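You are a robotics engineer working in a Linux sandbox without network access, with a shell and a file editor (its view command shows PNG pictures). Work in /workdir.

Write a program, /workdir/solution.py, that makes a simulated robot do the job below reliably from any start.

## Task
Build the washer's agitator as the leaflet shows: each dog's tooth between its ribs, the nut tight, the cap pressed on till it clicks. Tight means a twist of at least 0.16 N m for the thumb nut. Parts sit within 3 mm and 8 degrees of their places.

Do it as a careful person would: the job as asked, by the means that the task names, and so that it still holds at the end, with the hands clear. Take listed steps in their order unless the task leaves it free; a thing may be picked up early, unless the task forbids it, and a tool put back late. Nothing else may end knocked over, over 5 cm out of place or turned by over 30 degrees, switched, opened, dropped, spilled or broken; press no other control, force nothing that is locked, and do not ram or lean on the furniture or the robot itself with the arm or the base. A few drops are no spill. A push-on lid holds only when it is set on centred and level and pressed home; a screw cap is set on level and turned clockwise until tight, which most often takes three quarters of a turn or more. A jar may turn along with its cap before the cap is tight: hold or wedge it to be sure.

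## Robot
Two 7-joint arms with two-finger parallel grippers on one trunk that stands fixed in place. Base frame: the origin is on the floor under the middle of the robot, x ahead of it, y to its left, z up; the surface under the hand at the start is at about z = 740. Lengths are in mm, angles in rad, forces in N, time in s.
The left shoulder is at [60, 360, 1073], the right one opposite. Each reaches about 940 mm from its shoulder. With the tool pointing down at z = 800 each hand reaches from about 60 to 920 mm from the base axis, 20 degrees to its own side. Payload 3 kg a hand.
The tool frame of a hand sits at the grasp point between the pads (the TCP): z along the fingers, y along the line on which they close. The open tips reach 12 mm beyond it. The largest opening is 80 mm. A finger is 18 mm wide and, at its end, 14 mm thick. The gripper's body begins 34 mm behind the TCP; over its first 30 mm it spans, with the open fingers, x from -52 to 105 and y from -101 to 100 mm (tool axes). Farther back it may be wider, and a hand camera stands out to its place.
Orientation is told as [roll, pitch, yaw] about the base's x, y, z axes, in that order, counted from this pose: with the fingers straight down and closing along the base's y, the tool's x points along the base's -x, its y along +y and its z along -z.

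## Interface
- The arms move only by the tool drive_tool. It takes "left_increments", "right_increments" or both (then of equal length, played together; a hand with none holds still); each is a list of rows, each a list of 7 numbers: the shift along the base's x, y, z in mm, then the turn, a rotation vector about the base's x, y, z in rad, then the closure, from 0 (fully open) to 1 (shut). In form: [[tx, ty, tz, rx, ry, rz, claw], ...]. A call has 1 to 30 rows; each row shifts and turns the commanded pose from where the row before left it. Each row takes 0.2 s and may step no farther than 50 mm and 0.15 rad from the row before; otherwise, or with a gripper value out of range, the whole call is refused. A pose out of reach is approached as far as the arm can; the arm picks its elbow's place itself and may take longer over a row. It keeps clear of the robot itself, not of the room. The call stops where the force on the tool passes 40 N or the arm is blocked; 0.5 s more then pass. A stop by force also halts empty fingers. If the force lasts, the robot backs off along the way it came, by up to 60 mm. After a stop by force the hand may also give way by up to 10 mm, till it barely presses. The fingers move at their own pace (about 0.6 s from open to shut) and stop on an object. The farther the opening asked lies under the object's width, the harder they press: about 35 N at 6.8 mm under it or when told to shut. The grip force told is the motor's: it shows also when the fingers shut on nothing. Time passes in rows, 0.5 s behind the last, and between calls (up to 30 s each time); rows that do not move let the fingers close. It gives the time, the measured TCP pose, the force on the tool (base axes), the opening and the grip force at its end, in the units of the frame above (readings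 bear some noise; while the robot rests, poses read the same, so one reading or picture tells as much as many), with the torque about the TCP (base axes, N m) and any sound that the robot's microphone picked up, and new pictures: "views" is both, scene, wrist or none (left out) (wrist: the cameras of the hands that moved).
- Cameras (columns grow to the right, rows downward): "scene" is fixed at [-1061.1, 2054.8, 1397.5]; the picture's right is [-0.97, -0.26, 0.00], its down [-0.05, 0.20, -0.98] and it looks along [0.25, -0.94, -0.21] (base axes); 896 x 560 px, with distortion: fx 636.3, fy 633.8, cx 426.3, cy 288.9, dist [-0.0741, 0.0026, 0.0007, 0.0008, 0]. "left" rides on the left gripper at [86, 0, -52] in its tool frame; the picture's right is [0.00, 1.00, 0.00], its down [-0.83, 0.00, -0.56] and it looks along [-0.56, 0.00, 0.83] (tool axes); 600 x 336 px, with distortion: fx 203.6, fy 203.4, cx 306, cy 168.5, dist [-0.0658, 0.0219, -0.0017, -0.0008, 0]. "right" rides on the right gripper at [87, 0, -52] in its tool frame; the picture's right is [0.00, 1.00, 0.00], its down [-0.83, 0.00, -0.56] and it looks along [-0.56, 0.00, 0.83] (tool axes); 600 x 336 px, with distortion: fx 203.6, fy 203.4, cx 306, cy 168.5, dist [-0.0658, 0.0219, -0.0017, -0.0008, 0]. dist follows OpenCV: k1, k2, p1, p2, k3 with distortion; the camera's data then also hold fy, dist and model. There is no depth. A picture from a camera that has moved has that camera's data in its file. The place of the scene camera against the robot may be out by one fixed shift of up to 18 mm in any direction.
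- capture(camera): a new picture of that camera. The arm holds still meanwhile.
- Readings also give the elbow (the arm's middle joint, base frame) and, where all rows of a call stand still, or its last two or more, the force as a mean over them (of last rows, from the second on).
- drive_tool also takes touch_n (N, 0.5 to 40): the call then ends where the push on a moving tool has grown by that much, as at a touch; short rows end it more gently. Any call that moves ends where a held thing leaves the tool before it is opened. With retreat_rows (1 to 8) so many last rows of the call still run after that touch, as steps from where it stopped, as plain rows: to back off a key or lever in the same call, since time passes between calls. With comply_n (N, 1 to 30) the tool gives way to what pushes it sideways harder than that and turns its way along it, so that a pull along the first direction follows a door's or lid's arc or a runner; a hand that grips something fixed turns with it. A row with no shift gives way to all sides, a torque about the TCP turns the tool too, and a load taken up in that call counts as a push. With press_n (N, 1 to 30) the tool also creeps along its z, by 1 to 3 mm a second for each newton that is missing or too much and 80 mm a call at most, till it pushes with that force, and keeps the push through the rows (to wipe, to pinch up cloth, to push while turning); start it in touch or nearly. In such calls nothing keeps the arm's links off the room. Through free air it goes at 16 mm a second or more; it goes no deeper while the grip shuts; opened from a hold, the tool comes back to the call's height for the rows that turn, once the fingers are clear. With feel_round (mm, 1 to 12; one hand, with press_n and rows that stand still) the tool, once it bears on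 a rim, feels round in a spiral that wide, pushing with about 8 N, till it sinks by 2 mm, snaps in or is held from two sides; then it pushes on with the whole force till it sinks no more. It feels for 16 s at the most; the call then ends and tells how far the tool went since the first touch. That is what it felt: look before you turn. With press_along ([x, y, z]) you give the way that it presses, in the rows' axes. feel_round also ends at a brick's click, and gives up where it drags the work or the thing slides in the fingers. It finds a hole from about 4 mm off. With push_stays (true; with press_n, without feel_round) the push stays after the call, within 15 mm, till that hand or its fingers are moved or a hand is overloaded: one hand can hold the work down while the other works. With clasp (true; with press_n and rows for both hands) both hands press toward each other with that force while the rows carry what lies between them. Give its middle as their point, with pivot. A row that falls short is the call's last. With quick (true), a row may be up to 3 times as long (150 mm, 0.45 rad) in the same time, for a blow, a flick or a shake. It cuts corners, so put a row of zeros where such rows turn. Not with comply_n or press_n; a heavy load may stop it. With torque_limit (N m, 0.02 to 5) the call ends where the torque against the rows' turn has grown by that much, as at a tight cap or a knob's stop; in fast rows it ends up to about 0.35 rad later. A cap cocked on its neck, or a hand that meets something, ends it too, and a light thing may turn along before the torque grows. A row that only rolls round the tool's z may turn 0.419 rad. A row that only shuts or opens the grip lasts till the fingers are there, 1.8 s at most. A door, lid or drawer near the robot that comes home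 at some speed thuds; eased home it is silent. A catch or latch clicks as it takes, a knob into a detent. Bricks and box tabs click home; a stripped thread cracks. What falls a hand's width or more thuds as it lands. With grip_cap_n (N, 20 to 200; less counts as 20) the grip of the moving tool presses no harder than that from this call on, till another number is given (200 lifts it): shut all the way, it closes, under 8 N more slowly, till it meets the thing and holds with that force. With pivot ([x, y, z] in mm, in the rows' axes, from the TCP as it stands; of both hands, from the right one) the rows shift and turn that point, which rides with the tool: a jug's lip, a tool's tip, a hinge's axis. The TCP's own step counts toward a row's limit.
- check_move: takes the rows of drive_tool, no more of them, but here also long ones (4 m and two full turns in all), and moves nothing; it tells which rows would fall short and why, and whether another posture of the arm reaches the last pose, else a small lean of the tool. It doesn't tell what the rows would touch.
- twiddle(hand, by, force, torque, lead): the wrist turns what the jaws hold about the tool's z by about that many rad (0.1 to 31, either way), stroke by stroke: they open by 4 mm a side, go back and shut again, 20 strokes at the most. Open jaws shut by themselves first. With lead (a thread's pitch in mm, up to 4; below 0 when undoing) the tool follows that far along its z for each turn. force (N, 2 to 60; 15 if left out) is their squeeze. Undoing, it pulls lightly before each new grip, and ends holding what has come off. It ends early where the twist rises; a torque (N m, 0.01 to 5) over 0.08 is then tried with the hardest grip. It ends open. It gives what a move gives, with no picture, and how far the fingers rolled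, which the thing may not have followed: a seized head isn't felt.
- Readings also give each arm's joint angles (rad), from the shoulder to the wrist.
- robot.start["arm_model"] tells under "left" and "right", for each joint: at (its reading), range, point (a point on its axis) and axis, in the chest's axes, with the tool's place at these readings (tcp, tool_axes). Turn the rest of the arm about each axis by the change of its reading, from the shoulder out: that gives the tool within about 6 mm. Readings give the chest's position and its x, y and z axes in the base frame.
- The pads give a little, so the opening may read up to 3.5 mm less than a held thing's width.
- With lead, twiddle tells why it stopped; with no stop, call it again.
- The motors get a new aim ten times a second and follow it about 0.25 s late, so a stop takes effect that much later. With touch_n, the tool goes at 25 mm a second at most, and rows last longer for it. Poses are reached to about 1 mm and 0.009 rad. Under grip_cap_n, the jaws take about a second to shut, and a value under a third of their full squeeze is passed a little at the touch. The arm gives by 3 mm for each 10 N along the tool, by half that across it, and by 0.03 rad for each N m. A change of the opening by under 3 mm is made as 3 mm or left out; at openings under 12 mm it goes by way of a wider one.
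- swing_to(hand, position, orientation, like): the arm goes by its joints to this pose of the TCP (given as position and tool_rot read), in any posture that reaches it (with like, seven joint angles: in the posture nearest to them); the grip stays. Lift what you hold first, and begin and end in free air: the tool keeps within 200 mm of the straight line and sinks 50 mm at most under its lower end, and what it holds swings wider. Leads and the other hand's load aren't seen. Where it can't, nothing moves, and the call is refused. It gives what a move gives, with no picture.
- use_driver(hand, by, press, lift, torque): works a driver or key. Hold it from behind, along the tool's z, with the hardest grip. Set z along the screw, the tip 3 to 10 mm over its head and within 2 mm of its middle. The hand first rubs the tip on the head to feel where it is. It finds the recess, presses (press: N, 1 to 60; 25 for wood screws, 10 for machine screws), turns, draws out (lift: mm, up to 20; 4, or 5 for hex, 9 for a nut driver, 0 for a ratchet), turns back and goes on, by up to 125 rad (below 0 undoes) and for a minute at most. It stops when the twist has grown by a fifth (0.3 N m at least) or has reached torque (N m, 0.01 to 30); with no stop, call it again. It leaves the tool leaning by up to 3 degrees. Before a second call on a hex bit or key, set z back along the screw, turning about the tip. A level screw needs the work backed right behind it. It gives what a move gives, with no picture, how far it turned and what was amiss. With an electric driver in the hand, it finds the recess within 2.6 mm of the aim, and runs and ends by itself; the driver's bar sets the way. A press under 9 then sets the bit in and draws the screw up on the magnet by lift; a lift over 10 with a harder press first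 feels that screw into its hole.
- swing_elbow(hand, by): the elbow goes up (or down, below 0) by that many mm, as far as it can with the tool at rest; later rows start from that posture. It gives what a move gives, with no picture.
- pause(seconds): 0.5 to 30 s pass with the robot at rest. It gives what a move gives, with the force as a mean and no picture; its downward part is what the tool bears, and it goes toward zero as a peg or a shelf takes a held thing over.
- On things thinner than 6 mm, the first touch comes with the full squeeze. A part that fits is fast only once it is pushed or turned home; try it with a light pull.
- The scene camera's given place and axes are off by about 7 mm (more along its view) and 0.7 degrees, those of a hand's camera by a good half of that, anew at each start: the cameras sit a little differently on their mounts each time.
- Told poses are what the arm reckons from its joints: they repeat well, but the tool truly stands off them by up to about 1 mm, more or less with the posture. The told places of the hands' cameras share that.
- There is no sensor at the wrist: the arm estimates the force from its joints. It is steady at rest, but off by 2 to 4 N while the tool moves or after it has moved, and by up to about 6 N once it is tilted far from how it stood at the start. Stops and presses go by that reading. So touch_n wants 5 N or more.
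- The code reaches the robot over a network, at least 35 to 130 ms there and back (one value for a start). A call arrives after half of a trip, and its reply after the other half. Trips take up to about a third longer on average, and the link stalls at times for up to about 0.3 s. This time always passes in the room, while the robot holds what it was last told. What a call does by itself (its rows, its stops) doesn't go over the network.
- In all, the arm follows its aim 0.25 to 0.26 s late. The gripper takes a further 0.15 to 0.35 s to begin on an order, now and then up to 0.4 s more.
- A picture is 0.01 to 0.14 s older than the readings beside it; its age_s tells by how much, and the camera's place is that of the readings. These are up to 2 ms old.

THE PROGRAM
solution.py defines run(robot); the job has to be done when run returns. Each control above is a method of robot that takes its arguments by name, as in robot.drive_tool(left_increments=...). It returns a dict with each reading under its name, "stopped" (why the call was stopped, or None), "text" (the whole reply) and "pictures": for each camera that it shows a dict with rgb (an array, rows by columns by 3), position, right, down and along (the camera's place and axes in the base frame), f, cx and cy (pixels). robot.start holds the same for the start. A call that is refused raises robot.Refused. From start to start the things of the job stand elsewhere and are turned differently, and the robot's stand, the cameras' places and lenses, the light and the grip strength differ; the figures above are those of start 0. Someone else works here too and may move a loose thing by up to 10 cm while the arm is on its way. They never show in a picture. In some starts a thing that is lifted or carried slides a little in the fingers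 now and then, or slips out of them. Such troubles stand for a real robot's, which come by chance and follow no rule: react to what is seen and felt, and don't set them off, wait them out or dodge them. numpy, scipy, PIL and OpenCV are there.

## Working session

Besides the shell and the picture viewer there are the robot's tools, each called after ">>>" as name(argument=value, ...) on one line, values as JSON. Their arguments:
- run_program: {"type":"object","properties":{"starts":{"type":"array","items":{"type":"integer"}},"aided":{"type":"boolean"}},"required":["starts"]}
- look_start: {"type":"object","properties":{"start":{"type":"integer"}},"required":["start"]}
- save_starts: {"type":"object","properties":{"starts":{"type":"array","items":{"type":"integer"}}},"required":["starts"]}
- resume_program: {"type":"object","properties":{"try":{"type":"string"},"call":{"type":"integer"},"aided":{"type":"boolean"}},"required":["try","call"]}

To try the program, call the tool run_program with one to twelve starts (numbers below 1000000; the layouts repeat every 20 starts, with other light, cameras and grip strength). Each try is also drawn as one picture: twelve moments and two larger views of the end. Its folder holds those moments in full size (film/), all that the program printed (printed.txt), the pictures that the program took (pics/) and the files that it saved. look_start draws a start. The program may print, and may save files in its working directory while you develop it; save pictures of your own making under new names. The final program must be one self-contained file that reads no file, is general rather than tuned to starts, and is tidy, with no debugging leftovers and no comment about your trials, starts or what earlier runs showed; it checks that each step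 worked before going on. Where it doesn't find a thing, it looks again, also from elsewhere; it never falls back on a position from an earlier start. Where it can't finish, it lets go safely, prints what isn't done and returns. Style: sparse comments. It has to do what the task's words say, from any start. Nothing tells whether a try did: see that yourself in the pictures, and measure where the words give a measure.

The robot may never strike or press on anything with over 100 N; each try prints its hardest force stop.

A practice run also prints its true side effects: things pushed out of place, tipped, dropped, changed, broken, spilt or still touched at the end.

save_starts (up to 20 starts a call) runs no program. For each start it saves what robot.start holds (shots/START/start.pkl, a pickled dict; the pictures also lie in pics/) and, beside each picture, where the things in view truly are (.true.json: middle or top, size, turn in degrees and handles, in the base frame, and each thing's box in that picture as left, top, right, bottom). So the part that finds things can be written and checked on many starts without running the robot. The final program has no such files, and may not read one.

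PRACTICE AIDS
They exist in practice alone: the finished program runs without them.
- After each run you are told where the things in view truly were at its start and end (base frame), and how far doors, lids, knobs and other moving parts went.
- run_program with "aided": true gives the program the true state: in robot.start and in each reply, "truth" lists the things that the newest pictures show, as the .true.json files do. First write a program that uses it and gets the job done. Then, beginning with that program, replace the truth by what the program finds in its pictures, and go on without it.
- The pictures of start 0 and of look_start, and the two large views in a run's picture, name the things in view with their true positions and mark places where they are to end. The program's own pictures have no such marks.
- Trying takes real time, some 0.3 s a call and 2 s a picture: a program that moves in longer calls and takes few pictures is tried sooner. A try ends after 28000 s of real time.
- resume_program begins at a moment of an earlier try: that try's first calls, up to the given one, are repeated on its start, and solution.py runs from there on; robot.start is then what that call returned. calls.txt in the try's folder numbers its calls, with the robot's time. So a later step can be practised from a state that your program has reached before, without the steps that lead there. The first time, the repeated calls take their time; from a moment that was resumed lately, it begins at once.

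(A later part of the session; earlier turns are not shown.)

```bash
cd /workdir/dev; cat p_job.py; cat lg.py dv.py
```

```text
# ---------------------------------------------------------------- the job

HOVER = TABLE + 222
STUD_TOP = TABLE + 203


@dataclass(eq=False)
class Step:
    """How a kind of part is held, and where it belongs in the base's frame."""
    kind: Kind
    seats: list
    symmetry: int
    tilt: float
    hold: tuple
    width: float
    opening: float
    aside: float = 0.0
    facing: float = 0.0

    @property
    def grip(self):
        p, R = pose_of(np.array([*self.hold, 0, self.tilt]))
        return Thing(self.kind, -p @ R, R.T @ spin(self.facing))

    def descent(self, seated):
        """The stations from which the assembly is sighted, above the seat and on it."""
        above = raised(seated, HOVER - TABLE - self.seats[0][0][2])
        return np.array([above + np.r_[self.aside * heading(seated[3]), 0, 0], above, seated])

    def turns(self, R):
        return R @ spin(np.arange(self.symmetry) * 2 * math.pi / self.symmetry)


def on_shaft(height):
    return [(UP * height, np.eye(3))]


PINS = [(30 * heading(a) + 94 * UP, spin(a + QUARTER)) for a in (np.arange(4) + 0.5) * QUARTER]
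STEPS = [Step(RING, on_shaft(79), 12, rad(44), (2.5, 0, 16), 46.5, 66),
         Step(CAM, on_shaft(88), 4, rad(44), (2.5, 0, 22.6), 28.8, 48, 70),
         *[Step(DOG, PINS, 1, rad(20), (-2, 6, 22.4), 24.2, 42, 25, QUARTER)] * 4,
         Step(AUGER, on_shaft(75), 12, 0, (0, 0, 100), 54.3, 72, 70),
         Step(BEARING, on_shaft(180), 12, 0, (0, 0, 13.5), 30.8, 48),
         Step(NUT, on_shaft(188), 12, 0, (0, 0, 14.5), 30.1, 46),
         Step(CAP, on_shaft(172), 12, 0, (0, 0, 32), 56.4, 76)]
LOOSE = (BASE, AUGER, CAM, CAP, RING, NUT, BEARING, DOG)


def note(*a):
    pass


class Builder:
    def __init__(self, robot):
        self.robot = robot
        self.hands = [Hand(robot, "left"), Hand(robot, "right")]
        self.room = Room()

    @property
    def base(self):
        return self.room.all(BASE)[0]

    def call(self, side):
        """The hand on that side (left: positive), with the other one out of its way."""
        hand, other = self.hands if side > 0 else self.hands[::-1]
        other.park(self.room)
        return hand

    def view(self, hand, at, distance, azimuth, tilt):
        offsets = np.array([0, -0.35, 0.35, -0.7, 0.7])
        hand.begin([[vantage(at, distance, azimuth + a, tilt)] for a in offsets], self.room, 0.1 * abs(offsets))
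        return hand.look()

    def survey(self, side):
        """Finds the base, learns from it how the hand's camera is mounted, then finds the rest."""
        hand = self.call(side)
        for x, y in ((520, 120), (450, 0), (580, -60)):
            wide = self.view(hand, np.array([x, side * y, TABLE]), 470, 0, rad(34))
            if BASE not in [thing.kind for thing in self.room.update(wide, (TRAY, BASE))]:
                continue
            shots = []
            for azimuth, tilt in ((0, 34), (0, 0), (-90, 0), (-90, 34), (90, 34), (90, 0)):
                try:
                    shots.append(self.view(hand, self.base.p + UP * (125 - tilt / 2), 260, rad(azimuth), rad(tilt)))
                except Upset as e:
                    note('view', azimuth, tilt, e)
            if len(shots) >= 4 and calibrate(shots, self.base, self.room.all(TRAY)):
                hand.camera.doubt = 0.7
                self.place_leaflet([wide, *shots])
                self.room.update(wide, LOOSE)
                return
            hand.camera.mount[:] = 0
        raise Upset("the base is not found")

    def place_leaflet(self, shots):
        known = self.room.all(LEAFLET)
        self.room = self.room.without(*known)
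        model = Thing(LEAFLET, np.zeros(3), np.eye(3))
        found = known + [leaflet for shot in shots for leaflet in self.room.search(shot, model)[:1]]
        for leaflet in found:
            fit(shots, [leaflet], [20, 20, 1, 0, 0, 0.1], (8, 5, 3, 2), self.room.things)
        self.room.things += sorted(found, key=lambda leaflet: sum(shot.match(leaflet, self.room.things) for shot in shots))[-1:]

    def find(self, kind):
        """A loose part of the kind; where none is known, the trays and then the whole table are looked over."""
        side = 1 if kind in (RING, CAM, DOG) else -1
        spots = [(tray.p, 300, a) for tray in self.room.all(TRAY) if tray.p[1] * side > 0 for a in (0, -side * QUARTER)]
        spots += [(np.array([x, side * y, TABLE]), 380, a) for a in (0, -QUARTER) for y in (200, -50, -300, 450) for x in (420, 620)]
        for at, distance, azimuth in spots:
            if self.room.all(kind):
                break
            try:
                self.room.update(self.view(self.call(at[1]), at, distance, azimuth, rad(34)), LOOSE)
            except Upset as e:
                note('find', e)
        if not self.room.all(kind):
            raise Upset("no %s is found" % kind.name)
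        return self.room.all(kind)[0]

    def seats(self, step):
        """The free seats for the step's part, as poses in the base's frame, turned every way that fits."""
        taken = [self.base.local(rider.p) for rider in self.base.riders if rider.kind is step.kind]
        return [(p, turned) for p, R in step.seats if all(np.linalg.norm(p - other) > 10 for other in taken) for turned in step.turns(R)]

    def descents(self, step, grip):
        """For each free seat, the stations above it and on it."""
        return np.array([step.descent(carrying(grip, self.base.world(p), self.base.R @ R)) for p, R in self.seats(step)])

    def approach(self, hand, step, part):
        """Goes above a part, turned so that the arm can also take it to its seat; gives the part's axes as it is to be held."""
        turns = step.turns(part.R)
        floor = self.room.floor(step.kind, part.p[None])[0]
        grasps = np.array([carrying(step.grip, np.r_[part.p[:2], floor], R) for R in turns])
        picks = np.stack([raised(grasps, 130), grasps, raised(grasps, HOVER - floor)], 1)
        clear = self.room.without(part).clearance(picks[:, :2], hand_points(step.opening))
        descents = self.descents(step, step.grip)
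        descents = descents[self.room.without(part, self.base).clearance(descents, hand_points(step.opening)) > 10]
        routes, owner = [], []
        for k, descent, whole in itertools.product(np.flatnonzero(clear > 1), descents, (-1, 0, 1)):
            swivel = wrap(descent[0, 3] - grasps[k, 3]) + whole * 2 * math.pi
            if abs(swivel) < max(1.3, 4.5 / step.symmetry ** 0.5):
                routes.append(np.vstack([picks[k], descent + [0, 0, 0, grasps[k, 3] + swivel - descent[0, 3], 0]]))
                owner.append(k)
        if not routes:
            raise Upset("there is no room for the fingers at the %s" % step.kind.name)
        costs = np.maximum(12 - clear, 0) / 40
        try:
            return turns[owner[hand.begin(routes, self.room, costs[owner])]]
        except Upset as e:
            note('pick only', e)
            owner = sorted(set(owner))
            return turns[owner[hand.begin(picks[owner], self.room, costs[owner])]]

    def pick(self, step):
        part = self.find(step.kind)
        hand = self.call(part.p[1])
        R = self.approach(hand, step, part)
        for above in (35, 0):
            was = part.copy()
            if part not in self.room.update(hand.look(), LOOSE if above else [step.kind]):
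                self.room = self.room.without(part)
                raise Upset("the %s is not where it was" % step.kind.name)
            if step.symmetry < 12:
                R = R @ spin(wrap(part.yaw - was.yaw, 2 * math.pi / step.symmetry))
            if np.linalg.norm(part.p - was.p) > 12 or abs(wrap(part.yaw - was.yaw, 2 * math.pi / step.symmetry)) > 0.3:
                raise Upset("the %s has been moved" % step.kind.name)
            part.put(np.r_[part.p[:2], self.room.floor(step.kind, part.p[None])], R)
            grasp = carrying(step.grip, part.p, R)
            hand.closure = 1 - step.opening / 80
            hand.settle(raised(grasp, max(above, 22)))
        note('pregrasp', hand, part)
        if hand.lower(grasp[2], 8, 5) and hand.p[2] > grasp[2] + 2:
            raise Upset("the fingers meet something at the %s" % step.kind.name)
        hand.jaws(0)
        if abs(hand.gap - step.width) > 2.5:
            hand.jaws(step.opening)
            raise Upset("the grip on the %s is not right" % step.kind.name)
        self.room = self.room.without(part)
        hand.hold(part)
        hand.grip.p[1] = step.grip.p[1]
        shot, seen = hand.look(), hand.held()
        fit([shot], [seen], [3, 3, 3, 0.005, 0.005, 0.05 * (step.symmetry < 12)], (5, 3, 2, 1.5, 1.5), self.room.things)
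        self.misread = seen.p[2] - part.p[2]
        note('gripped', hand, seen, shot.match(seen), self.misread)
        hand.hold(seen)
        return hand

    def line_up(self, hand, step, seat):
        """Sights the held part against the assembly; gives the station that seats it."""
        for _ in range(4):
            shot, part = hand.look(), hand.held()
            loose = part.copy()
            fit([shot], [part], [3, 3, 3, 0.005, 0.005, 0.05 * (step.symmetry < 12)], (5, 3, 2, 1.5, 1.5), self.room.things)
            fit([shot], [loose], np.array([6, 6, 6, 0.005, 0.005, 0.05 * (step.symmetry < 12)]) + np.r_[0, 0, 0, 0.15 * abs(heading(QUARTER - step.facing))], (10, 8, 5, 3, 2, 1.5, 1.5), self.room.things)
            tilt = np.degrees(turn_of(loose.R @ part.R.T) @ hand.R[:, 1])
            note('inhand', hand, part, shot.match(part), hand.held().local(part.p), 'loose', loose, shot.match(loose), tilt)
            if abs(tilt) > 2.5 and shot.match(loose) > shot.match(part) + 0.02 or shot.match(loose) > shot.match(part) + 0.1:
                part = loose
            if not shot.shows(part):
                raise Upset("the %s is not seen in the hand" % step.kind.name)
            hand.hold(part)
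            if self.base not in Room(self.room.things + [part]).update(shot, [BASE]):
                raise Upset("the base is not where it was")
            base = self.base.copy()
            fit([shot], [base], [5, 5, 3, 0.002, 0.002, 0.05], (3, 2, 1.5, 1.5), [part])
            goal = carrying(hand.grip, np.r_[base.world(seat[0])[:2], TABLE + seat[0][2] + self.misread], spin(base.yaw) @ seat[1])
            goal[3] = hand.aim[3] + wrap(goal[3] - hand.aim[3])
            sight, above, _ = step.descent(goal)
            miss = np.linalg.norm(sight[:2] - hand.p[:2])
            note('base', hand, base, shot.match(base, [part]), miss)
            hand.move(above if miss < 8 else sight)
            if miss < 8:
                return goal
        raise Upset("the %s cannot be lined up" % step.kind.name)

    def mount(self, hand, step):
        kind = step.kind
        seats, descents = self.seats(step), self.descents(step, hand.grip)
        clear = self.room.without(self.base).clearance(descents, hand_points(step.opening))
        seat = seats[hand.begin(descents, self.room, np.maximum(25 - clear, 0) / 25)]
        goal = self.line_up(hand, step, seat)
        short = {RING: 14, NUT: 8.4, CAP: 1.4}.get(kind, 0)
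        hand.settle(raised(goal, 15 if kind is DOG else STUD_TOP + 4 - TABLE - seat[0][2]), 20)
        note('entry', hand)
        if kind is not DOG:
            hand.look()
        else:
            shot, part, cam = hand.look(), hand.held(), next(r for r in self.base.riders if r.kind is CAM)
            twin = cam.copy()
            fit([shot], [twin], [2, 2, 2, 0.002, 0.002, 0.04], (4, 3, 2, 1.5, 1.5), [part, self.base.copy().without(CAM)])
            new = carrying(hand.grip, np.r_[twin.world(seat[0] - 88 * UP)[:2], TABLE + 94 + self.misread] , spin(twin.yaw) @ seat[1])
            note('low', part, shot.match(part, self.room.things), twin, shot.match(twin, [part]), (new - goal)[:3], math.degrees(wrap(new[3] - goal[3])))
            goal = new
            hand.settle(raised(goal, 14))
        hand.lower(goal[2] + short - (0 if kind is RING else 5), 7, 2 if kind is DOG else 4)
        note('touch', hand, hand.p[2] - goal[2] - short, hand.force, hand.stopped is not None)
        if hand.p[2] - goal[2] - short > 2:
            hand.lower(goal[2] + short - 5, 8, 2)
            note('touch2', hand, hand.p[2] - goal[2] - short, hand.force, hand.stopped is not None)
        if hand.p[2] - goal[2] - short > 2:
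            hand.move(raised(hand.aim, HOVER - TABLE - seat[0][2] + goal[2] - hand.aim[2]), step=20)
            raise Upset("the %s does not go on" % kind.name)
        hand.look()
        if kind is NUT:
            self.tighten(hand)
        if kind is CAP:
            self.press(hand)
        hand.jaws(step.width + (8 if kind is DOG else 12))
        hand.grip = None
        self.base.riders.append(Thing(kind, self.base.world(seat[0]), self.base.R @ (np.eye(3) if kind is CAM else seat[1])))
        hand.move(raised(hand.aim, max(HOVER + 22 - hand.aim[2], 40)), step=25)
        shot = hand.look()
        note('after', hand, self.room.confirm(shot, self.base), shot.match(self.base.riders[-1], [self.base]))

    def tighten(self, hand):
        for _ in range(6):
            hand.read(self.robot.twiddle(hand=hand.side, by=20, lead=1.25, torque=0.25))
            hand.aim = hand.station
            note('twiddle', hand, hand.stopped)
            if hand.stopped:
                return

    def press(self, hand):
        for force in (12, 8, 8):
            hand.lower(hand.aim[2] - 10, force, 1)
            note('press', hand, hand.force, 'snap' in hand.text)
            if 'snap' in hand.text:
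                return

    def build(self):
        for side in (1, -1):
            self.survey(side)
        note('surveyed', self)
        for step in STEPS:
            hand = None
            for attempt in range(4):
                try:
                    if not hand or not hand.grip:
                        hand = self.pick(step)
                    self.mount(hand, step)
                    break
                except Upset as upset:
                    note('UPSET', upset)
                    if hand and hand.grip and hand.gap < 5:
                        note('LOST', hand.text)
                        hand.grip = None
                        hand.move(raised(hand.aim, 60), gap=80)
                        hand.look()
                        return
            else:
                return
        for hand in self.hands:
            hand.park(self.room)


def run(robot):
    Builder(robot).build()
from dv import *
exec(open(DEV+'p_hand.py').read()); exec(open(DEV+'p_job.py').read())
KNAME={k.name:k for k in KINDS}
def log(run,start=None):
    f=sorted(glob.glob(f'/workdir/runs/{run:03d}_start{"*" if start is None else start}/log.pkl'))[0]
    return pickle.load(open(f,'rb'))
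def restore(l):
    cam=Camera(); cam.mount=l['mount'].copy(); cam.wood=l['wood']; cam.doubt=0.7 if l['mount'].any() else 7
    sh=shot(l,cam); things=[]
    for parts in l['room']:
        T=[Thing(KNAME[n],p,R) for n,p,R in parts]; T[0].riders=T[1:]; things.append(T[0])
    held=l['grip'] and Thing(KNAME[l['grip'][0]],l['tcp']+l['R']@l['grip'][1],l['R']@l['grip'][2])
    return sh,Room(things),held
def pic(l,scale=1.3,extra=(),dots=True):
    sh,room,held=restore(l)
    return full(sh,(room.things+[held]*bool(held)+list(extra)) if dots else [],scale)
from am import AM
class Fake:
    Refused=KeyError
    def __init__(s,l):
        e=Rotation.from_matrix(l['R']@DOWNWARD).as_euler('xyz')
        s.start={'arm_model':AM,'chest position':[0,0,1073.],'text':'','stopped':None}
        for k in('left','right'): s.start.update({k+'_position':l['tcp'],k+'_tool_rot':e,k+'_finger_gap':l['gap'],k+'_wrist_force':[0,0,0],k+'_joint angles':l['q']})
    def check_move(s,**k): return {'text':'ok'}
def builder(l):
    b=Builder(Fake(l)); sh,b.room,held=restore(l); h=b.hands[l['side']=='right']; h.camera=sh.camera; h.closure=1-l['gap']/80
    if held: h.hold(held); h.closure=1
    return b,h
def terms(c,q,room):
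    p,R,points,J=c.forward(q); elbow,wrist=points[:,3],points[:,5]
    links=np.stack([p-140*R[...,2],points[:,6],wrist,(3*wrist+elbow)/4,(wrist+elbow)/2],1)
    return dict(q=q[0],lim=np.minimum(q-c.low,c.high-q).min(),sv=np.linalg.svd(J,compute_uv=False)[0,-1].round(2),elbow=elbow[0].round(),links=room.distance(links)[0].round())
import sys,os
DEV='/workdir/dev/'
exec(''.join(open(DEV+f).read() for f in ('p_kin.py','p_shape.py','p_shot.py','p_room.py')))
import pickle
from ds import *
import vz
from vz import grid
np.set_printoptions(precision=3,suppress=True,linewidth=170)
def shot(l,cam): return Shot(l,cam,(l['tcp'],l['R']),l['gap'])
def tthing(t):
    k=t['name'].split()[-1]; yaw=rad(t['yaw']); p=np.array(t['centre'][:2]+[t['foot_top_z'][0]],float)
    if k=='dog': yaw+=QUARTER; p-=6*heading(yaw)
    if k=='tray': yaw+=QUARTER
    if k=='leaflet': yaw+=QUARTER; p-=95*heading(yaw)
    return Thing(KN[k],p,spin(yaw))
KN={k.name.split()[-1]:k for k in KINDS}
PERIOD=dict(base=QUARTER,cam=QUARTER,tray=math.pi,dog=2*math.pi,leaflet=2*math.pi)
def error(t,truth):
    k=t.kind.name.split()[-1]
    c=[tthing(a) for a in truth if a['name'].split()[-1]==k]
    if not c: return np.full(4,999.)
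    b=min(c,key=lambda b:np.linalg.norm(b.p-t.p))
    return np.r_[t.p-b.p,np.degrees(wrap(t.yaw-b.yaw,PERIOD[k])) if k in PERIOD else 0]
def overlay(sh,things,size=600,half=None,gain=1.2,others=(),dots=True,reach=None):
    o=[sh.outline(t,[*things,*others]) for t in things]
    P=np.vstack([a[0] for a in o]); N=np.vstack([a[1] for a in o])
    uv=sh.project(P) if len(P) else np.array([[0,0],[600,336.]])
    c=(uv.max(0)+uv.min(0))/2; half=half or (uv.max(0)-uv.min(0)).max()/2+6; s=size/2/half
    im=cv2.warpAffine(sh.picture['rgb'][...,::-1],np.array([[s,0,size/2-s*c[0]],[0,s,size/2-s*c[1]]]),(size,size),flags=cv2.INTER_CUBIC)
    im=np.clip(im*gain,0,255).astype(np.uint8)
    if dots:
        for a in (uv-c)*s+size/2: cv2.circle(im,(int(a[0]*16),int(a[1]*16)),16,(0,255,0),-1,cv2.LINE_AA,4)
    if reach and len(P):
        off,cl=sh.edges(P,N,reach)
        for a,w in zip((uv+N*off[:,None]-c)*s+size/2,cl):
            if w>0.1: cv2.circle(im,(int(a[0]*16),int(a[1]*16)),16,(0,0,255),-1,cv2.LINE_AA,4)
    return cv2.rotate(im,cv2.ROTATE_180)
def plane(sh,o,u,v,ur,vr,res=0.25,tick=10,gain=1.3):
    a=np.arange(ur[0],ur[1],res); b=np.arange(vr[1],vr[0],-res)
    X=np.array(o)+a[None,:,None]*np.array(u)+b[:,None,None]*np.array(v)
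    im=sample(sh.picture['rgb'][...,::-1].copy(),sh.project(X))
    im=np.clip(im*gain,0,255).astype(np.uint8)
    if tick:
        ov=im.copy()
        for t in range(int(np.ceil(ur[0]/tick))*tick,int(ur[1]),tick):
            x=int((t-ur[0])/res); cv2.line(ov,(x,0),(x,im.shape[0]),(0,0,255) if t==0 else (0,255,0),1)
            for i in (im,ov): cv2.putText(i,str(t),(x+1,10),0,0.35,(255,0,0))
        for t in range(int(np.ceil(vr[0]/tick))*tick,int(vr[1]),tick):
            y=int((vr[1]-t)/res); cv2.line(ov,(0,y),(im.shape[1],y),(0,0,255) if t==0 else (0,255,0),1)
            for i in (im,ov): cv2.putText(i,str(t),(0,y-1),0,0.35,(255,0,0))
        im=cv2.addWeighted(im,0.75,ov,0.25,0)
    return im
def calib(s,side):
    cam=Camera(); shots=[shot(l,cam) for l in get(s,'base',side)]
    b=tthing(true(s,'base'))
    fit(shots,[b],[20,20,1,0,0,0.2],(12,10,8,6,4,3,2,2,1.5),calibrate=True)
    return cam,b
def full(sh,things,scale=1,like=None):
    im=sh.picture['rgb'][...,::-1].copy()
    if like is not None: im=(im*(0.35+0.65*sh.likeness(like)[...,None])).astype(np.uint8)
    im=cv2.resize(im,None,fx=scale,fy=scale,interpolation=cv2.INTER_CUBIC)
    for t in things:
        for a in (sh.project(sh.outline(t,things)[0])+.5)*scale: 
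            if 0<=a[1]<im.shape[0] and 0<=a[0]<im.shape[1]: im[int(a[1]),int(a[0])]=(0,255,0)
    return cv2.rotate(im,cv2.ROTATE_180)
```

```bash
cd /workdir; ls; ls runs | tail -40; cat runs/02[0-4]_start0/notes.txt | cut -c1-220 | tail -110
```

```text
dev
pics
runs
shots
solution.py
start0
002_start1
003_start0
004_start0
005_start0
006_start0
007_start0
008_start0
009_start0
010_start0
011_start0
012_start0
013_start0
014_start0
014_start16
015_start0
015_start16
016_start10
016_start13
016_start15
016_start3
016_start6
016_start8
017_start15
018_start10
019_start10
020_start0
021_start0
021_start1
021_start2
022_start1
022_start2
022_start3
022_start4
022_start5
022_start6
022_start7
022_start8
023_start4
024_start1cat: 'runs/02[0-4]_start0/notes.txt': No such file or directory
```

View /workdir/start0/pics/000_scene.png

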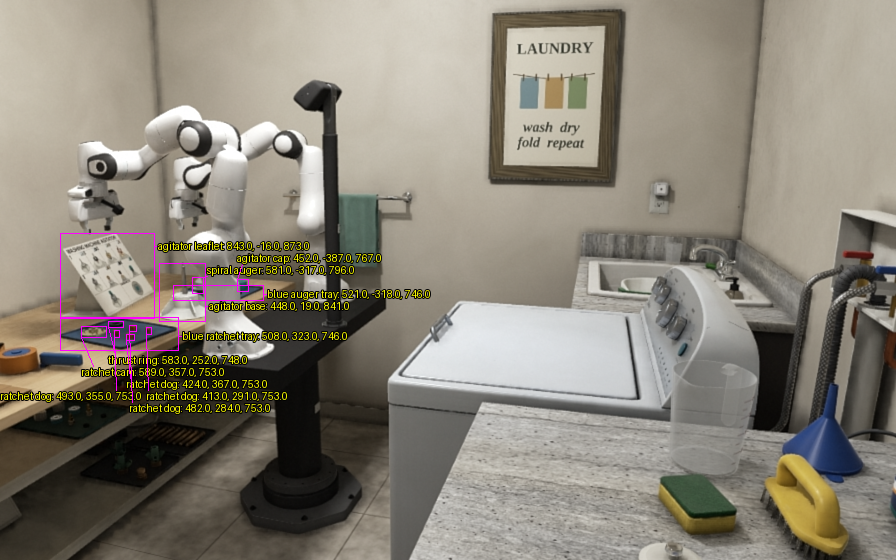

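```bash
cd /workdir; ls runs/022_start6 runs/022_start6/* | head -40; find . -name notes.txt | head; 
```

```text
runs/022_start6/calls.txt
runs/022_start6/film.png
runs/022_start6/log.pkl
runs/022_start6/notes.txt
runs/022_start6/printed.txt
runs/022_start6/solution.py

runs/022_start6:
calls.txt
film
film.png
log.pkl
notes.txt
pics
printed.txt
solution.py

runs/022_start6/film:
00_0s.png
01_27s.png
02_56s.png
03_88s.png
04_114s.png
05_151s.png
06_180s.png
07_226s.png
08_280s.png
09_352s.png
10_476s.png
11_608s.png

runs/022_start6/pics:
000_left.json
000_left.png
000_right.json
000_right.png
000_scene.json
000_scene.png
006_left.json
006_left.png
./runs/022_start4/notes.txt
./runs/022_start8/notes.txt
./runs/022_start3/notes.txt
./runs/022_start5/notes.txt
./runs/022_start7/notes.txt
./runs/022_start6/notes.txt
./runs/022_start1/notes.txt
./runs/022_start2/notes.txt
```

```bash
cd /workdir; cut -c1-200 runs/022_start7/notes.txt; cat runs/022_start7/printed.txt | tail -20
```

```text
3 #-1 TEXT ['head pan, tilt: [-0.019, 0.909]']
5 #-1 TEXT ['head pan, tilt: [-0.019, 0.909]']
6 #-1 TEXT ['head pan, tilt: [-0.019, 0.909]']
11 #0 TEXT ['head pan, tilt: [-0.019, 0.909]']
11 #0 TEXT ['head pan, tilt: [-0.019, 0.909]']
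13 #1 TEXT ['head pan, tilt: [-0.019, 0.909]']
14 #1 TEXT ['head pan, tilt: [-0.019, 0.909]']
17 #2 TEXT ['head pan, tilt: [-0.019, 0.909]']
18 #2 TEXT ['head pan, tilt: [-0.019, 0.909]']
20 #3 TEXT ['head pan, tilt: [-0.019, 0.909]']
21 #3 TEXT ['head pan, tilt: [-0.019, 0.909]']
26 #4 TEXT ['head pan, tilt: [-0.019, 0.909]']
27 #4 TEXT ['head pan, tilt: [-0.019, 0.909]']
30 #5 TEXT ['head pan, tilt: [-0.019, 0.909]']
30 #5 TEXT ['head pan, tilt: [-0.019, 0.909]']
44 #6 TEXT ['head pan, tilt: [-0.019, 0.909]']
47 #6 TEXT ['head pan, tilt: [-0.019, 0.909]']
48 #6 TEXT ['head pan, tilt: [-0.019, 0.909]']
50 #7 TEXT ['head pan, tilt: [-0.019, 0.909]']
51 #7 TEXT ['head pan, tilt: [-0.019, 0.909]']
53 #8 TEXT ['head pan, tilt: [-0.019, 0.909]']
54 #8 TEXT ['head pan, tilt: [-0.019, 0.909]']
56 #9 TEXT ['head pan, tilt: [-0.019, 0.909]']
57 #9 TEXT ['head pan, tilt: [-0.019, 0.909]']
60 #10 TEXT ['head pan, tilt: [-0.019, 0.909]']
60 #10 TEXT ['head pan, tilt: [-0.019, 0.909]']
66 #11 TEXT ['head pan, tilt: [-0.019, 0.909]']
67 #11 TEXT ['head pan, tilt: [-0.019, 0.909]']
69 #12 TEXT ['head pan, tilt: [-0.019, 0.909]']
70 #12 TEXT ['head pan, tilt: [-0.019, 0.909]']
70 #13 surveyed tray[447. 321.] tray[ 460. -283.] base[433.   6.] cam[526. 358.] cap[ 397. -357.] ring[523. 252.] nut[ 358. -285.] bear[ 375. -215.] dog[424. 355.] dog[354. 363.] dog[415. 280.] dog[34
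81 #13 TEXT ['head pan, tilt: [-0.019, 0.909]']
86 #13 TEXT ['head pan, tilt: [-0.019, 0.909]']
87 #13 TEXT ['head pan, tilt: [-0.019, 0.909]']
88 #14 TEXT ['head pan, tilt: [-0.019, 0.909]']
89 #14 TEXT ['head pan, tilt: [-0.019, 0.909]']
90 #14 TEXT ['head pan, tilt: [-0.019, 0.909]']
91 #14 TEXT ['head pan, tilt: [-0.019, 0.909]']
92 #14 TEXT ['head pan, tilt: [-0.019, 0.909]']
93 #15 TEXT ['head pan, tilt: [-0.019, 0.909]']
94 #15 TEXT ['head pan, tilt: [-0.019, 0.909]']
95 #15 TEXT ['head pan, tilt: [-0.019, 0.909]']
96 #15 TEXT ['head pan, tilt: [-0.019, 0.909]']
96 #15 pregrasp l[526.8 251.1 782. ] az60 g66.0 ring err[ 0.9 -0.8  0.   0. ]
98 #15 TEXT ['head pan, tilt: [-0.019, 0.909]']
99 #15 TEXT ['head pan, tilt: [-0.019, 0.909]']
100 #15 TEXT ['head pan, tilt: [-0.019, 0.909]']
100 #16 gripped l[527.1 251.8 759.9] az60 g46.6 ring err[0.7 0.1 1.4 0. ] 0.72 1.43
103 #16 TEXT ['head pan, tilt: [-0.019, 0.909]']
104 #16 TEXT ['head pan, tilt: [-0.019, 0.909]']
104 #17 inhand l[436.2   5.3 976.8] az66 g46.6 ring err[ 0.4 -0.5  1.5  0. ] 0.93 [ 0.1 -0.3  0.2] loose ring err[ 0.4 -0.5  1.4  0. ] 0.93 -0.29
104 #17 base l[436.2   5.3 976.8] az66 g46.6 base err[ 0.6 -0.7  0.4 -0.2] 0.91 0.92
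105 #17 TEXT ['head pan, tilt: [-0.019, 0.909]']
106 #17 TEXT ['head pan, tilt: [-0.019, 0.909]']
106 #17 entry l[436.2   6.5 962.3] az66 g46.6
107 #17 TEXT ['head pan, tilt: [-0.019, 0.909]']
113 #18 TEXT ['head pan, tilt: [-0.019, 0.909]']
113 #18 touch l[436.4   6.4 849.4] az66 g46.6 0.66 [-0.4  1.   0. ] False
114 #18 TEXT ['head pan, tilt: [-0.019, 0.909]']
115 #19 TEXT ['head pan, tilt: [-0.019, 0.909]']
117 #19 TEXT ['head pan, tilt: [-0.019, 0.909]']
118 #19 TEXT ['head pan, tilt: [-0.019, 0.909]']
118 #20 after l[436.    6.9 984.3] az66 g58.5 True 0.79
124 #20 TEXT ['head pan, tilt: [-0.019, 0.909]']
124 #20 TEXT ['head pan, tilt: [-0.019, 0.909]']
126 #21 TEXT ['head pan, tilt: [-0.019, 0.909]']
127 #21 TEXT ['head pan, tilt: [-0.019, 0.909]']
128 #21 TEXT ['head pan, tilt: [-0.019, 0.909]']
129 #21 TEXT ['head pan, tilt: [-0.019, 0.909]']
130 #21 TEXT ['head pan, tilt: [-0.019, 0.909]']
131 #22 TEXT ['head pan, tilt: [-0.019, 0.909]']
131 #22 pregrasp l[527.1 351.9 788.6] az-97 g48.6 cam err[ 0.5 -0.6  0.   0.7]
132 #22 TEXT ['head pan, tilt: [-0.019, 0.909]']
134 #22 TEXT ['head pan, tilt: [-0.019, 0.909]']
135 #22 TEXT ['head pan, tilt: [-0.019, 0.909]']
135 #23 gripped l[527.2 351.8 766.3] az-97 g28.6 cam err[ 1.2 -0.7  2.2  0.6] 0.89 2.16
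139 #23 TEXT ['head pan, tilt: [-0.019, 0.909]']
139 #23 TEXT ['head pan, tilt: [-0.019, 0.909]']
139 #24 inhand l[441.6 -69.1 982.6] az-85 g28.6 cam err[ 0.9 -0.4  2.1  0.2] 0.87 [-0.  -0.2 -0.3] loose cam err[ 0.9 -0.4  2.1  0.2] 0.87 -0.06
139 #24 base l[441.6 -69.1 982.6] az-85 g28.6 base err[ 0.5 -0.5  0.7 -0.2] 0.79 0.77
141 #24 TEXT ['head pan, tilt: [-0.019, 0.909]']
142 #24 TEXT ['head pan, tilt: [-0.019, 0.909]']
143 #24 TEXT ['head pan, tilt: [-0.019, 0.909]']
144 #24 TEXT ['head pan, tilt: [-0.019, 0.909]']
144 #24 entry l[435.3   0.8 969.7] az-84 g28.6
144 #24 TEXT ['head pan, tilt: [-0.019, 0.909]']
151 #25 TEXT ['head pan, tilt: [-0.019, 0.909]']
152 #25 TEXT ['head pan, tilt: [-0.019, 0.909]']
152 #25 touch l[435.    0.5 850.6] az-84 g28.6 -0.02 [-0.5  1.8 -2.3] True
153 #25 TEXT ['head pan, tilt: [-0.019, 0.909]']
154 #26 TEXT ['head pan, tilt: [-0.019, 0.909]']
156 #26 TEXT ['head pan, tilt: [-0.019, 0.909]']
157 #26 TEXT ['head pan, tilt: [-0.019, 0.909]']
157 #27 after l[435.    0.8 983.8] az-84 g40.8 True 0.78
160 #27 TEXT ['head pan, tilt: [-0.019, 0.909]']
160 #27 TEXT ['head pan, tilt: [-0.019, 0.909]']
162 #28 TEXT ['head pan, tilt: [-0.019, 0.909]']
163 #28 TEXT ['head pan, tilt: [-0.019, 0.909]']
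163 #29 UPSET the dog is not where it was
166 #29 TEXT ['head pan, tilt: [-0.019, 0.909]']
167 #29 TEXT ['head pan, tilt: [-0.019, 0.909]']
170 #30 TEXT ['head pan, tilt: [-0.019, 0.909]']
170 #30 TEXT ['head pan, tilt: [-0.019, 0.909]']
171 #31 TEXT ['head pan, tilt: [-0.019, 0.909]']
171 #31 pregrasp l[362.8 361.2 788. ] az-87 g40.8 dog err[ 0.7 -0.7  0.  -0.2]
173 #31 TEXT ['head pan, tilt: [-0.019, 0.909]']
174 #31 TEXT ['head pan, tilt: [-0.019, 0.909]']
175 #31 TEXT ['head pan, tilt: [-0.019, 0.909]']
175 #32 gripped l[363.3 361.1 766.1] az-87 g24.1 dog err[ 1.  -0.5  1.1 -0.1] 0.80 1.12
179 #32 TEXT ['head pan, tilt: [-0.019, 0.909]']
180 #32 TEXT ['head pan, tilt: [-0.019, 0.909]']
180 #33 inhand l[406.  -41.4 983.4] az-129 g24.1 dog err[ 0.1 -1.3  0.7 -1.3] 0.68 [-0.1 -0.2 -0.7] loose dog err[-0.3 -1.7 -0.5  0.5] 0.76 3.28
180 #33 base l[406.  -41.4 983.4] az-129 g24.1 base err[ 0.6 -0.4  0.6 -0.1] 0.88 2.14
181 #33 TEXT ['head pan, tilt: [-0.019, 0.909]']
183 #33 TEXT ['head pan, tilt: [-0.019, 0.909]']
183 #33 entry l[423.  -20.5 872.4] az-130 g24.1
183 #33 TEXT ['head pan, tilt: [-0.019, 0.909]']
183 #34 low dog TILT3 err[-1.1 -1.6 -0.3  0. ] 0.56 cam err[ 0.8 -0.4  1.8 -0.3] 0.74 [0.2 0.  0. ] -0.16
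184 #34 TEXT ['head pan, tilt: [-0.019, 0.909]']
187 #34 TEXT ['head pan, tilt: [-0.019, 0.909]']
187 #34 touch l[422.8 -21.4 856.3] az-130 g24.1 -1.52 [-1.2  1.  -2. ] True
188 #34 TEXT ['head pan, tilt: [-0.019, 0.909]']
189 #35 TEXT ['head pan, tilt: [-0.019, 0.909]']
191 #35 TEXT ['head pan, tilt: [-0.019, 0.909]']
192 #35 TEXT ['head pan, tilt: [-0.019, 0.909]']
192 #36 after l[423.1 -20.6 983.8] az-130 g32.0 True 0.84
198 #36 TEXT ['head pan, tilt: [-0.019, 0.909]']
198 #36 TEXT ['head pan, tilt: [-0.019, 0.909]']
198 #37 UPSET the dog is not where it was
203 #37 TEXT ['head pan, tilt: [-0.019, 0.909]']
204 #37 TEXT ['head pan, tilt: [-0.019, 0.909]']
207 #38 TEXT ['head pan, tilt: [-0.019, 0.909]']
208 #38 TEXT ['head pan, tilt: [-0.019, 0.909]']
208 #38 TEXT ['head pan, tilt: [-0.019, 0.909]']
209 #38 TEXT ['head pan, tilt: [-0.019, 0.909]']
210 #39 TEXT ['head pan, tilt: [-0.019, 0.909]']
211 #39 TEXT ['head pan, tilt: [-0.019, 0.909]']
211 #39 pregrasp l[354.3 283.6 788.4] az-111 g42.2 dog err[ 0.7 -1.   0.   0.4]
213 #39 TEXT ['head pan, tilt: [-0.019, 0.909]']
214 #39 TEXT ['head pan, tilt: [-0.019, 0.909]']
215 #39 TEXT ['head pan, tilt: [-0.019, 0.909]']
215 #40 gripped l[354.7 284.2 767. ] az-111 g24.1 dog err[ 1.4 -0.7  1.1 -1. ] 0.80 1.11
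219 #40 TEXT ['head pan, tilt: [-0.019, 0.909]']
220 #40 TEXT ['head pan, tilt: [-0.019, 0.909]']
220 #41 inhand l[481.  -26.  985.7] az-37 g24.1 dog TILT3 err[ 1.2 -1.6 -0.2  0.1] 0.79 [-0.2 -1.  -2. ] loose dog TILT3 err[ 1.3 -1.6 -0.3  0.1] 0.79 -0.15
220 #41 base l[481.  -26.  985.7] az-37 g24.1 base err[ 0.4 -0.3  0.7 -0.1] 0.81 1.86
221 #41 TEXT ['head pan, tilt: [-0.019, 0.909]']
223 #41 TEXT ['head pan, tilt: [-0.019, 0.909]']
223 #41 entry l[460.3  -8.9 874.5] az-38 g24.1
224 #41 TEXT ['head pan, tilt: [-0.019, 0.909]']
224 #42 low dog TILT2 err[ 1.6 -1.6 -0.1  0. ] 0.53 cam err[ 0.1 -0.2  2.2 -0.1] 0.71 [0.5 0.1 0. ] 0.04
225 #42 TEXT ['head pan, tilt: [-0.019, 0.909]']
226 #42 TEXT ['head pan, tilt: [-0.019, 0.909]']
227 #42 TEXT ['head pan, tilt: [-0.019, 0.909]']
228 #42 TEXT ['head pan, tilt: [-0.019, 0.909]']
231 #42 TEXT ['head pan, tilt: [-0.019, 0.909]']
231 #42 touch l[461.1  -9.3 857.7] az-39 g24.1 -1.33 [ 0.5  0.3 -0.6] True
232 #42 TEXT ['head pan, tilt: [-0.019, 0.909]']
233 #43 TEXT ['head pan, tilt: [-0.019, 0.909]']
235 #43 TEXT ['head pan, tilt: [-0.019, 0.909]']
236 #43 TEXT ['head pan, tilt: [-0.019, 0.909]']
236 #44 after l[460.4  -9.1 983.6] az-39 g32.3 True 0.78
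239 #44 TEXT ['head pan, tilt: [-0.019, 0.909]']
240 #44 TEXT ['head pan, tilt: [-0.019, 0.909]']
241 #45 TEXT ['head pan, tilt: [-0.019, 0.909]']
242 #45 TEXT ['head pan, tilt: [-0.019, 0.909]']
243 #45 TEXT ['head pan, tilt: [-0.019, 0.909]']
244 #46 TEXT ['head pan, tilt: [-0.019, 0.909]']
245 #46 TEXT ['head pan, tilt: [-0.019, 0.909]']
245 #46 pregrasp l[488.9 272.7 788.6] az-117 g42.2 dog err[ 0.1 -0.7  0.  -0.1]
247 #46 TEXT ['head pan, tilt: [-0.019, 0.909]']
248 #46 TEXT ['head pan, tilt: [-0.019, 0.909]']
249 #46 TEXT ['head pan, tilt: [-0.019, 0.909]']
249 #47 gripped l[489.  272.9 766. ] az-117 g24.1 dog err[ 1.3 -0.7  1.7 -0.9] 0.78 1.70
255 #47 TEXT ['head pan, tilt: [-0.019, 0.909]']
256 #47 TEXT ['head pan, tilt: [-0.019, 0.909]']
256 #48 inhand l[465.9  48.7 982.5] az51 g24.1 dog err[ 0.3 -0.4  0.4 -2. ] 0.73 [-1.6 -0.3 -0.8] loose dog err[ 0.8 -0.1 -0.5  0.1] 0.74 2.67
256 #48 base l[465.9  48.7 982.5] az51 g24.1 base err[ 0.4 -0.8  0.8 -0.3] 0.81 2.35
257 #48 TEXT ['head pan, tilt: [-0.019, 0.909]']
259 #48 TEXT ['head pan, tilt: [-0.019, 0.909]']
260 #48 TEXT ['head pan, tilt: [-0.019, 0.909]']
261 #48 TEXT ['head pan, tilt: [-0.019, 0.909]']
262 #48 TEXT ['head pan, tilt: [-0.019, 0.909]']
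262 #48 entry l[448.5  29.7 872.2] az52 g24.1
263 #48 TEXT ['head pan, tilt: [-0.019, 0.909]']
263 #49 low dog err[ 1.  -0.4  1.  -1.4] 0.67 cam err[ 0.1 -0.5  1.9  0.1] 0.67 [-0.3  0.3  0. ] 0.35
264 #49 TEXT ['head pan, tilt: [-0.019, 0.909]']
265 #49 TEXT ['head pan, tilt: [-0.019, 0.909]']
268 #49 TEXT ['head pan, tilt: [-0.019, 0.909]']
268 #49 touch l[448.2  29.8 855.9] az52 g24.1 -0.85 [-0.8  0.9  1.2] True
268 #49 TEXT ['head pan, tilt: [-0.019, 0.909]']
270 #50 TEXT ['head pan, tilt: [-0.019, 0.909]']
272 #50 TEXT ['head pan, tilt: [-0.019, 0.909]']
272 #50 TEXT ['head pan, tilt: [-0.019, 0.909]']
272 #51 after l[447.1  30.1 983.9] az52 g32.0 True 0.64
277 #51 TEXT ['head pan, tilt: [-0.019, 0.909]']
278 #51 TEXT ['head pan, tilt: [-0.019, 0.909]']
280 #52 TEXT ['head pan, tilt: [-0.019, 0.909]']
280 #52 TEXT ['head pan, tilt: [-0.019, 0.909]']
281 #52 TEXT ['head pan, tilt: [-0.019, 0.909]']
282 #53 TEXT ['head pan, tilt: [-0.019, 0.909]']
282 #53 pregrasp l[423.5 279.2 788. ] az-77 g42.2 dog err[ 0.8 -0.5  0.   0.6]
284 #53 TEXT ['head pan, tilt: [-0.019, 0.909]']
285 #53 TEXT ['head pan, tilt: [-0.019, 0.909]']
286 #53 TEXT ['head pan, tilt: [-0.019, 0.909]']
286 #54 gripped l[423.6 279.1 766.1] az-77 g24.1 dog err[ 1.3 -0.3  0.8 -1.5] 0.80 0.81
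291 #54 TEXT ['head pan, tilt: [-0.019, 0.909]']
292 #54 TEXT ['head pan, tilt: [-0.019, 0.909]']
292 #55 inhand l[389.1  30.5 983. ] az-218 g24.1 dog err[ 0.8  0.   0.4 -1.3] 0.78 [-0.6  1.  -0.3] loose dog err[ 0.9 -0.   0.7 -1.2] 0.78 -0.57
292 #55 base l[389.1  30.5 983. ] az-218 g24.1 base err[ 1.1 -0.5  0.3 -0.1] 0.81 2.01
293 #55 TEXT ['head pan, tilt: [-0.019, 0.909]']
295 #55 TEXT ['head pan, tilt: [-0.019, 0.909]']
296 #55 TEXT ['head pan, tilt: [-0.019, 0.909]']
297 #55 TEXT ['head pan, tilt: [-0.019, 0.909]']
298 #55 TEXT ['head pan, tilt: [-0.019, 0.909]']
298 #55 entry l[409.8  17.6 871.9] az-218 g24.1
299 #55 TEXT ['head pan, tilt: [-0.019, 0.909]']
299 #56 low dog TILT1 err[-0.2  0.2  1.2 -1.8] 0.44 cam err[ 0.7 -1.2  2.   0.6] 0.62 [-1.  -1.9  0. ] 2.65
300 #56 TEXT ['head pan, tilt: [-0.019, 0.909]']
302 #56 TEXT ['head pan, tilt: [-0.019, 0.909]']
302 #56 touch l[408.4  15.5 865.7] az-215 g24.1 9.30 [-0.5  1.3 -2.3] True
304 #56 TEXT ['head pan, tilt: [-0.019, 0.909]']
304 #56 touch2 l[408.   15.4 856.1] az-215 g24.1 -0.30 [-0.8  2.4 -0.7] True
304 #56 TEXT ['head pan, tilt: [-0.019, 0.909]']
306 #57 TEXT ['head pan, tilt: [-0.019, 0.909]']
308 #57 TEXT ['head pan, tilt: [-0.019, 0.909]']
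308 #57 TEXT ['head pan, tilt: [-0.019, 0.909]']
308 #58 after l[409.2  16.  984. ] az-215 g32.0 True 0.60
313 #58 TEXT ['head pan, tilt: [-0.019, 0.909]']
317 #58 TEXT ['head pan, tilt: [-0.019, 0.909]']
318 #58 TEXT ['head pan, tilt: [-0.019, 0.909]']
319 #59 TEXT ['head pan, tilt: [-0.019, 0.909]']
320 #59 TEXT ['head pan, tilt: [-0.019, 0.909]']
321 #59 TEXT ['head pan, tilt: [-0.019, 0.909]']
322 #59 TEXT ['head pan, tilt: [-0.019, 0.909]']
323 #59 TEXT ['head pan, tilt: [-0.019, 0.909]']
324 #60 TEXT ['head pan, tilt: [-0.019, 0.909]']
324 #60 pregrasp r[ 519.8 -273.1  865.9] az90 g72.1 auger err[-0.5  0.8  0.   0. ]
326 #60 TEXT ['head pan, tilt: [-0.019, 0.909]']
328 #60 TEXT ['head pan, tilt: [-0.019, 0.909]']
328 #60 TEXT ['head pan, tilt: [-0.019, 0.909]']
328 #61 gripped r[ 519.8 -273.5  843.6] az90 g53.7 auger err[-0.7  0.3  1.6  0. ] 0.70 1.55
332 #61 TEXT ['head pan, tilt: [-0.019, 0.909]']
333 #61 TEXT ['head pan, tilt: [-0.019, 0.909]']
333 #62 inhand r[ 427.8   76.4 1060.2] az96 g53.0 auger TILT1 err[-1.8 -0.2  2.8  0. ] 0.68 [-0.7 -0.1 -0.4] loose auger TILT1 err[-1.8 -0.2  2.8  0. ] 0.69 0.02
333 #62 base r[ 427.8   76.4 1060.2] az96 g53.0 base err[-1.5  0.  -0.1 -0. ] 0.78 2.22
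334 #62 TEXT ['head pan, tilt: [-0.019, 0.909]']
335 #62 TEXT ['head pan, tilt: [-0.019, 0.909]']
335 #62 entry r[ 433.9    4.6 1046.7] az96 g53.0
336 #62 TEXT ['head pan, tilt: [-0.019, 0.909]']
343 #63 TEXT ['head pan, tilt: [-0.019, 0.909]']
344 #63 TEXT ['head pan, tilt: [-0.019, 0.909]']
344 #63 touch r[434.5   4.7 916. ] az96 g52.7 1.00 [ 1.4 -0.1 -1.1] True
345 #63 TEXT ['head pan, tilt: [-0.019, 0.909]']
346 #64 TEXT ['head pan, tilt: [-0.019, 0.909]']
348 #64 TEXT ['head pan, tilt: [-0.019, 0.909]']
348 #64 TEXT ['head pan, tilt: [-0.019, 0.909]']
348 #65 after r[434.1   4.5 983.6] az96 g66.6 True 0.67
352 #65 TEXT ['head pan, tilt: [-0.019, 0.909]']
353 #65 TEXT ['head pan, tilt: [-0.019, 0.909]']
354 #66 TEXT ['head pan, tilt: [-0.019, 0.909]']
355 #66 TEXT ['head pan, tilt: [-0.019, 0.909]']
356 #66 TEXT ['head pan, tilt: [-0.019, 0.909]']
357 #66 TEXT ['head pan, tilt: [-0.019, 0.909]']
358 #66 TEXT ['head pan, tilt: [-0.019, 0.909]']
359 #67 TEXT ['head pan, tilt: [-0.019, 0.909]']
359 #67 pregrasp r[ 376.5 -215.6  778.8] az90 g47.6 bearing err[-0.6  0.7  0.   0. ]
360 #67 TEXT ['head pan, tilt: [-0.019, 0.909]']
362 #67 TEXT ['head pan, tilt: [-0.019, 0.909]']
362 #67 TEXT ['head pan, tilt: [-0.019, 0.909]']
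362 #68 gripped r[ 377.1 -215.4  757.3] az90 g30.9 bearing err[-0.9  0.5  1.   0. ] 0.79 0.96
366 #68 TEXT ['head pan, tilt: [-0.019, 0.909]']
366 #68 TEXT ['head pan, tilt: [-0.019, 0.909]']
366 #69 inhand r[436.5   4.7 974.5] az95 g30.9 bearing TILT1 err[-1.2  0.9  1.2  0. ] 0.71 [ 0.5 -0.3  0. ] loose bearing TILT1 err[-1.2  1.2  1.   0. ] 0.71 -0.26
366 #69 base r[436.5   4.7 974.5] az95 g30.9 base err[-1.3  0.7  0.9 -0.3] 0.75 2.59
368 #69 TEXT ['head pan, tilt: [-0.019, 0.909]']
369 #69 TEXT ['head pan, tilt: [-0.019, 0.909]']
370 #69 TEXT ['head pan, tilt: [-0.019, 0.909]']
370 #69 TEXT ['head pan, tilt: [-0.019, 0.909]']
372 #69 TEXT ['head pan, tilt: [-0.019, 0.909]']
372 #69 entry r[433.6   3.9 960.4] az95 g30.9
372 #69 TEXT ['head pan, tilt: [-0.019, 0.909]']
375 #70 TEXT ['head pan, tilt: [-0.019, 0.909]']
375 #70 touch r[434.6   3.8 933.1] az95 g30.6 -0.16 [ 1.3  1.2 -0.6] True
375 #70 TEXT ['head pan, tilt: [-0.019, 0.909]']
376 #71 TEXT ['head pan, tilt: [-0.019, 0.909]']
378 #71 TEXT ['head pan, tilt: [-0.019, 0.909]']
379 #71 TEXT ['head pan, tilt: [-0.019, 0.909]']
379 #72 after r[434.3   3.4 984. ] az95 g42.8 True 0.78
382 #72 TEXT ['head pan, tilt: [-0.019, 0.909]']
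383 #72 TEXT ['head pan, tilt: [-0.019, 0.909]']
385 #73 TEXT ['head pan, tilt: [-0.019, 0.909]']
386 #73 TEXT ['head pan, tilt: [-0.019, 0.909]']
386 #73 TEXT ['head pan, tilt: [-0.019, 0.909]']
388 #74 TEXT ['head pan, tilt: [-0.019, 0.909]']
388 #74 TEXT ['head pan, tilt: [-0.019, 0.909]']
389 #74 TEXT ['head pan, tilt: [-0.019, 0.909]']
390 #74 TEXT ['head pan, tilt: [-0.019, 0.909]']
390 #74 pregrasp r[ 359.4 -284.8  780.5] az150 g45.6 nut err[ 0.5 -0.5  0.   0. ]
392 #74 TEXT ['head pan, tilt: [-0.019, 0.909]']
394 #74 TEXT ['head pan, tilt: [-0.019, 0.909]']
394 #74 TEXT ['head pan, tilt: [-0.019, 0.909]']
394 #75 gripped r[ 360.1 -285.   758.8] az150 g29.9 nut err[1.1 0.  1.8 0. ] 0.85 1.85
398 #75 TEXT ['head pan, tilt: [-0.019, 0.909]']
399 #75 TEXT ['head pan, tilt: [-0.019, 0.909]']
399 #76 inhand r[433.2   6.3 975.9] az156 g29.9 nut err[-0.6  0.5  1.6  0. ] 0.71 [ 0.9  0.4 -0.3] loose nut err[ 0.4 -0.1  2.4  0. ] 0.71 1.66
399 #76 base r[433.2   6.3 975.9] az156 g29.9 base err[-1.1  0.2  1.  -0.1] 0.75 1.70
400 #76 TEXT ['head pan, tilt: [-0.019, 0.909]']
401 #76 TEXT ['head pan, tilt: [-0.019, 0.909]']
402 #76 TEXT ['head pan, tilt: [-0.019, 0.909]']
402 #76 entry r[434.    4.8 962.3] az156 g29.9
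403 #76 TEXT ['head pan, tilt: [-0.019, 0.909]']
404 #77 TEXT ['head pan, tilt: [-0.019, 0.909]']
404 #77 touch r[434.2   4.7 950.9] az156 g29.9 -0.61 [ 0.9  1.2 -0.5] True
405 #77 TEXT ['head pan, tilt: [-0.019, 0.909]']
471 #78 TEXT ['head pan, tilt: [-0.019, 0.909]']
471 #78 twiddle r[434.5   4.8 946.8] az305 g47.3 None
536 #78 TEXT ['head pan, tilt: [-0.019, 0.909]']
536 #78 twiddle r[434.7   4.3 942.9] az305 g46.6 None
562 #78 TEXT ['head pan, tilt: [-0.019, 0.909]']
562 #78 twiddle r[434.6   4.1 942.3] az389 g45.6 the twist at the wrist rose to the torque asked for
563 #78 TEXT ['head pan, tilt: [-0.019, 0.909]']
564 #78 TEXT ['head pan, tilt: [-0.019, 0.909]']
565 #78 TEXT ['head pan, tilt: [-0.019, 0.909]']
565 #79 after r[434.5   4.  983.8] az389 g41.8 True 0.48
569 #79 TEXT ['head pan, tilt: [-0.019, 0.909]']
570 #79 TEXT ['head pan, tilt: [-0.019, 0.909]']
571 #80 TEXT ['head pan, tilt: [-0.019, 0.909]']
572 #80 TEXT ['head pan, tilt: [-0.019, 0.909]']
573 #80 TEXT ['head pan, tilt: [-0.019, 0.909]']
574 #80 TEXT ['head pan, tilt: [-0.019, 0.909]']
575 #81 TEXT ['head pan, tilt: [-0.019, 0.909]']
576 #81 TEXT ['head pan, tilt: [-0.019, 0.909]']
577 #81 TEXT ['head pan, tilt: [-0.019, 0.909]']
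578 #81 TEXT ['head pan, tilt: [-0.019, 0.909]']
578 #81 pregrasp r[ 399.3 -356.8  797.9] az390 g75.8 cap err[-0.   0.5  0.   0. ]
579 #81 TEXT ['head pan, tilt: [-0.019, 0.909]']
581 #81 TEXT ['head pan, tilt: [-0.019, 0.909]']
582 #81 TEXT ['head pan, tilt: [-0.019, 0.909]']
582 #82 gripped r[ 399.7 -357.   776.1] az390 g56.4 cap err[-0.6  0.5  1.7  0. ] 0.83 1.67
586 #82 TEXT ['head pan, tilt: [-0.019, 0.909]']
587 #82 TEXT ['head pan, tilt: [-0.019, 0.909]']
587 #83 inhand r[435.4   4.1 993.2] az395 g56.4 cap err[-1.2  0.8  1.8  0. ] 0.73 [0.1 0.2 0. ] loose cap err[-0.8  1.1  1.8  0. ] 0.79 -1.82
587 #83 base r[435.4   4.1 993.2] az395 g56.4 base err[-1.2  0.8  1.  -0.4] 0.80 1.69
588 #83 TEXT ['head pan, tilt: [-0.019, 0.909]']
590 #83 TEXT ['head pan, tilt: [-0.019, 0.909]']
590 #83 TEXT ['head pan, tilt: [-0.019, 0.909]']
590 #83 entry r[433.7   3.7 978.5] az396 g56.4
591 #83 TEXT ['head pan, tilt: [-0.019, 0.909]']
594 #84 TEXT ['head pan, tilt: [-0.019, 0.909]']
594 #84 touch r[434.2   4.6 945.6] az396 g56.4 0.11 [ 1.6 -0.2  0.6] True
595 #84 TEXT ['head pan, tilt: [-0.019, 0.909]']
597 #85 TEXT ['head pan, tilt: [-0.019, 0.909]']
597 #85 press r[434.5   4.8 945.6] az396 g56.4 [ 0.9 -0.1  1.4] False
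598 #85 TEXT ['head pan, tilt: [-0.019, 0.909]']
598 #85 press r[434.2   4.5 945.6] az396 g56.4 [2.4 0.8 0.2] False
600 #85 TEXT ['head pan, tilt: [-0.019, 0.909]']
600 #85 press r[434.3   4.6 945.5] az396 g56.4 [1.6 0.8 2.2] False
601 #85 TEXT ['head pan, tilt: [-0.019, 0.909]']
602 #85 TEXT ['head pan, tilt: [-0.019, 0.909]']
603 #85 TEXT ['head pan, tilt: [-0.019, 0.909]']
603 #86 after r[433.8   4.4 985.3] az396 g68.3 True 0.93
607 #86 TEXT ['head pan, tilt: [-0.019, 0.909]']
163 #29 UPSET the dog is not where it was
198 #37 UPSET the dog is not where it was
cpu 36
```

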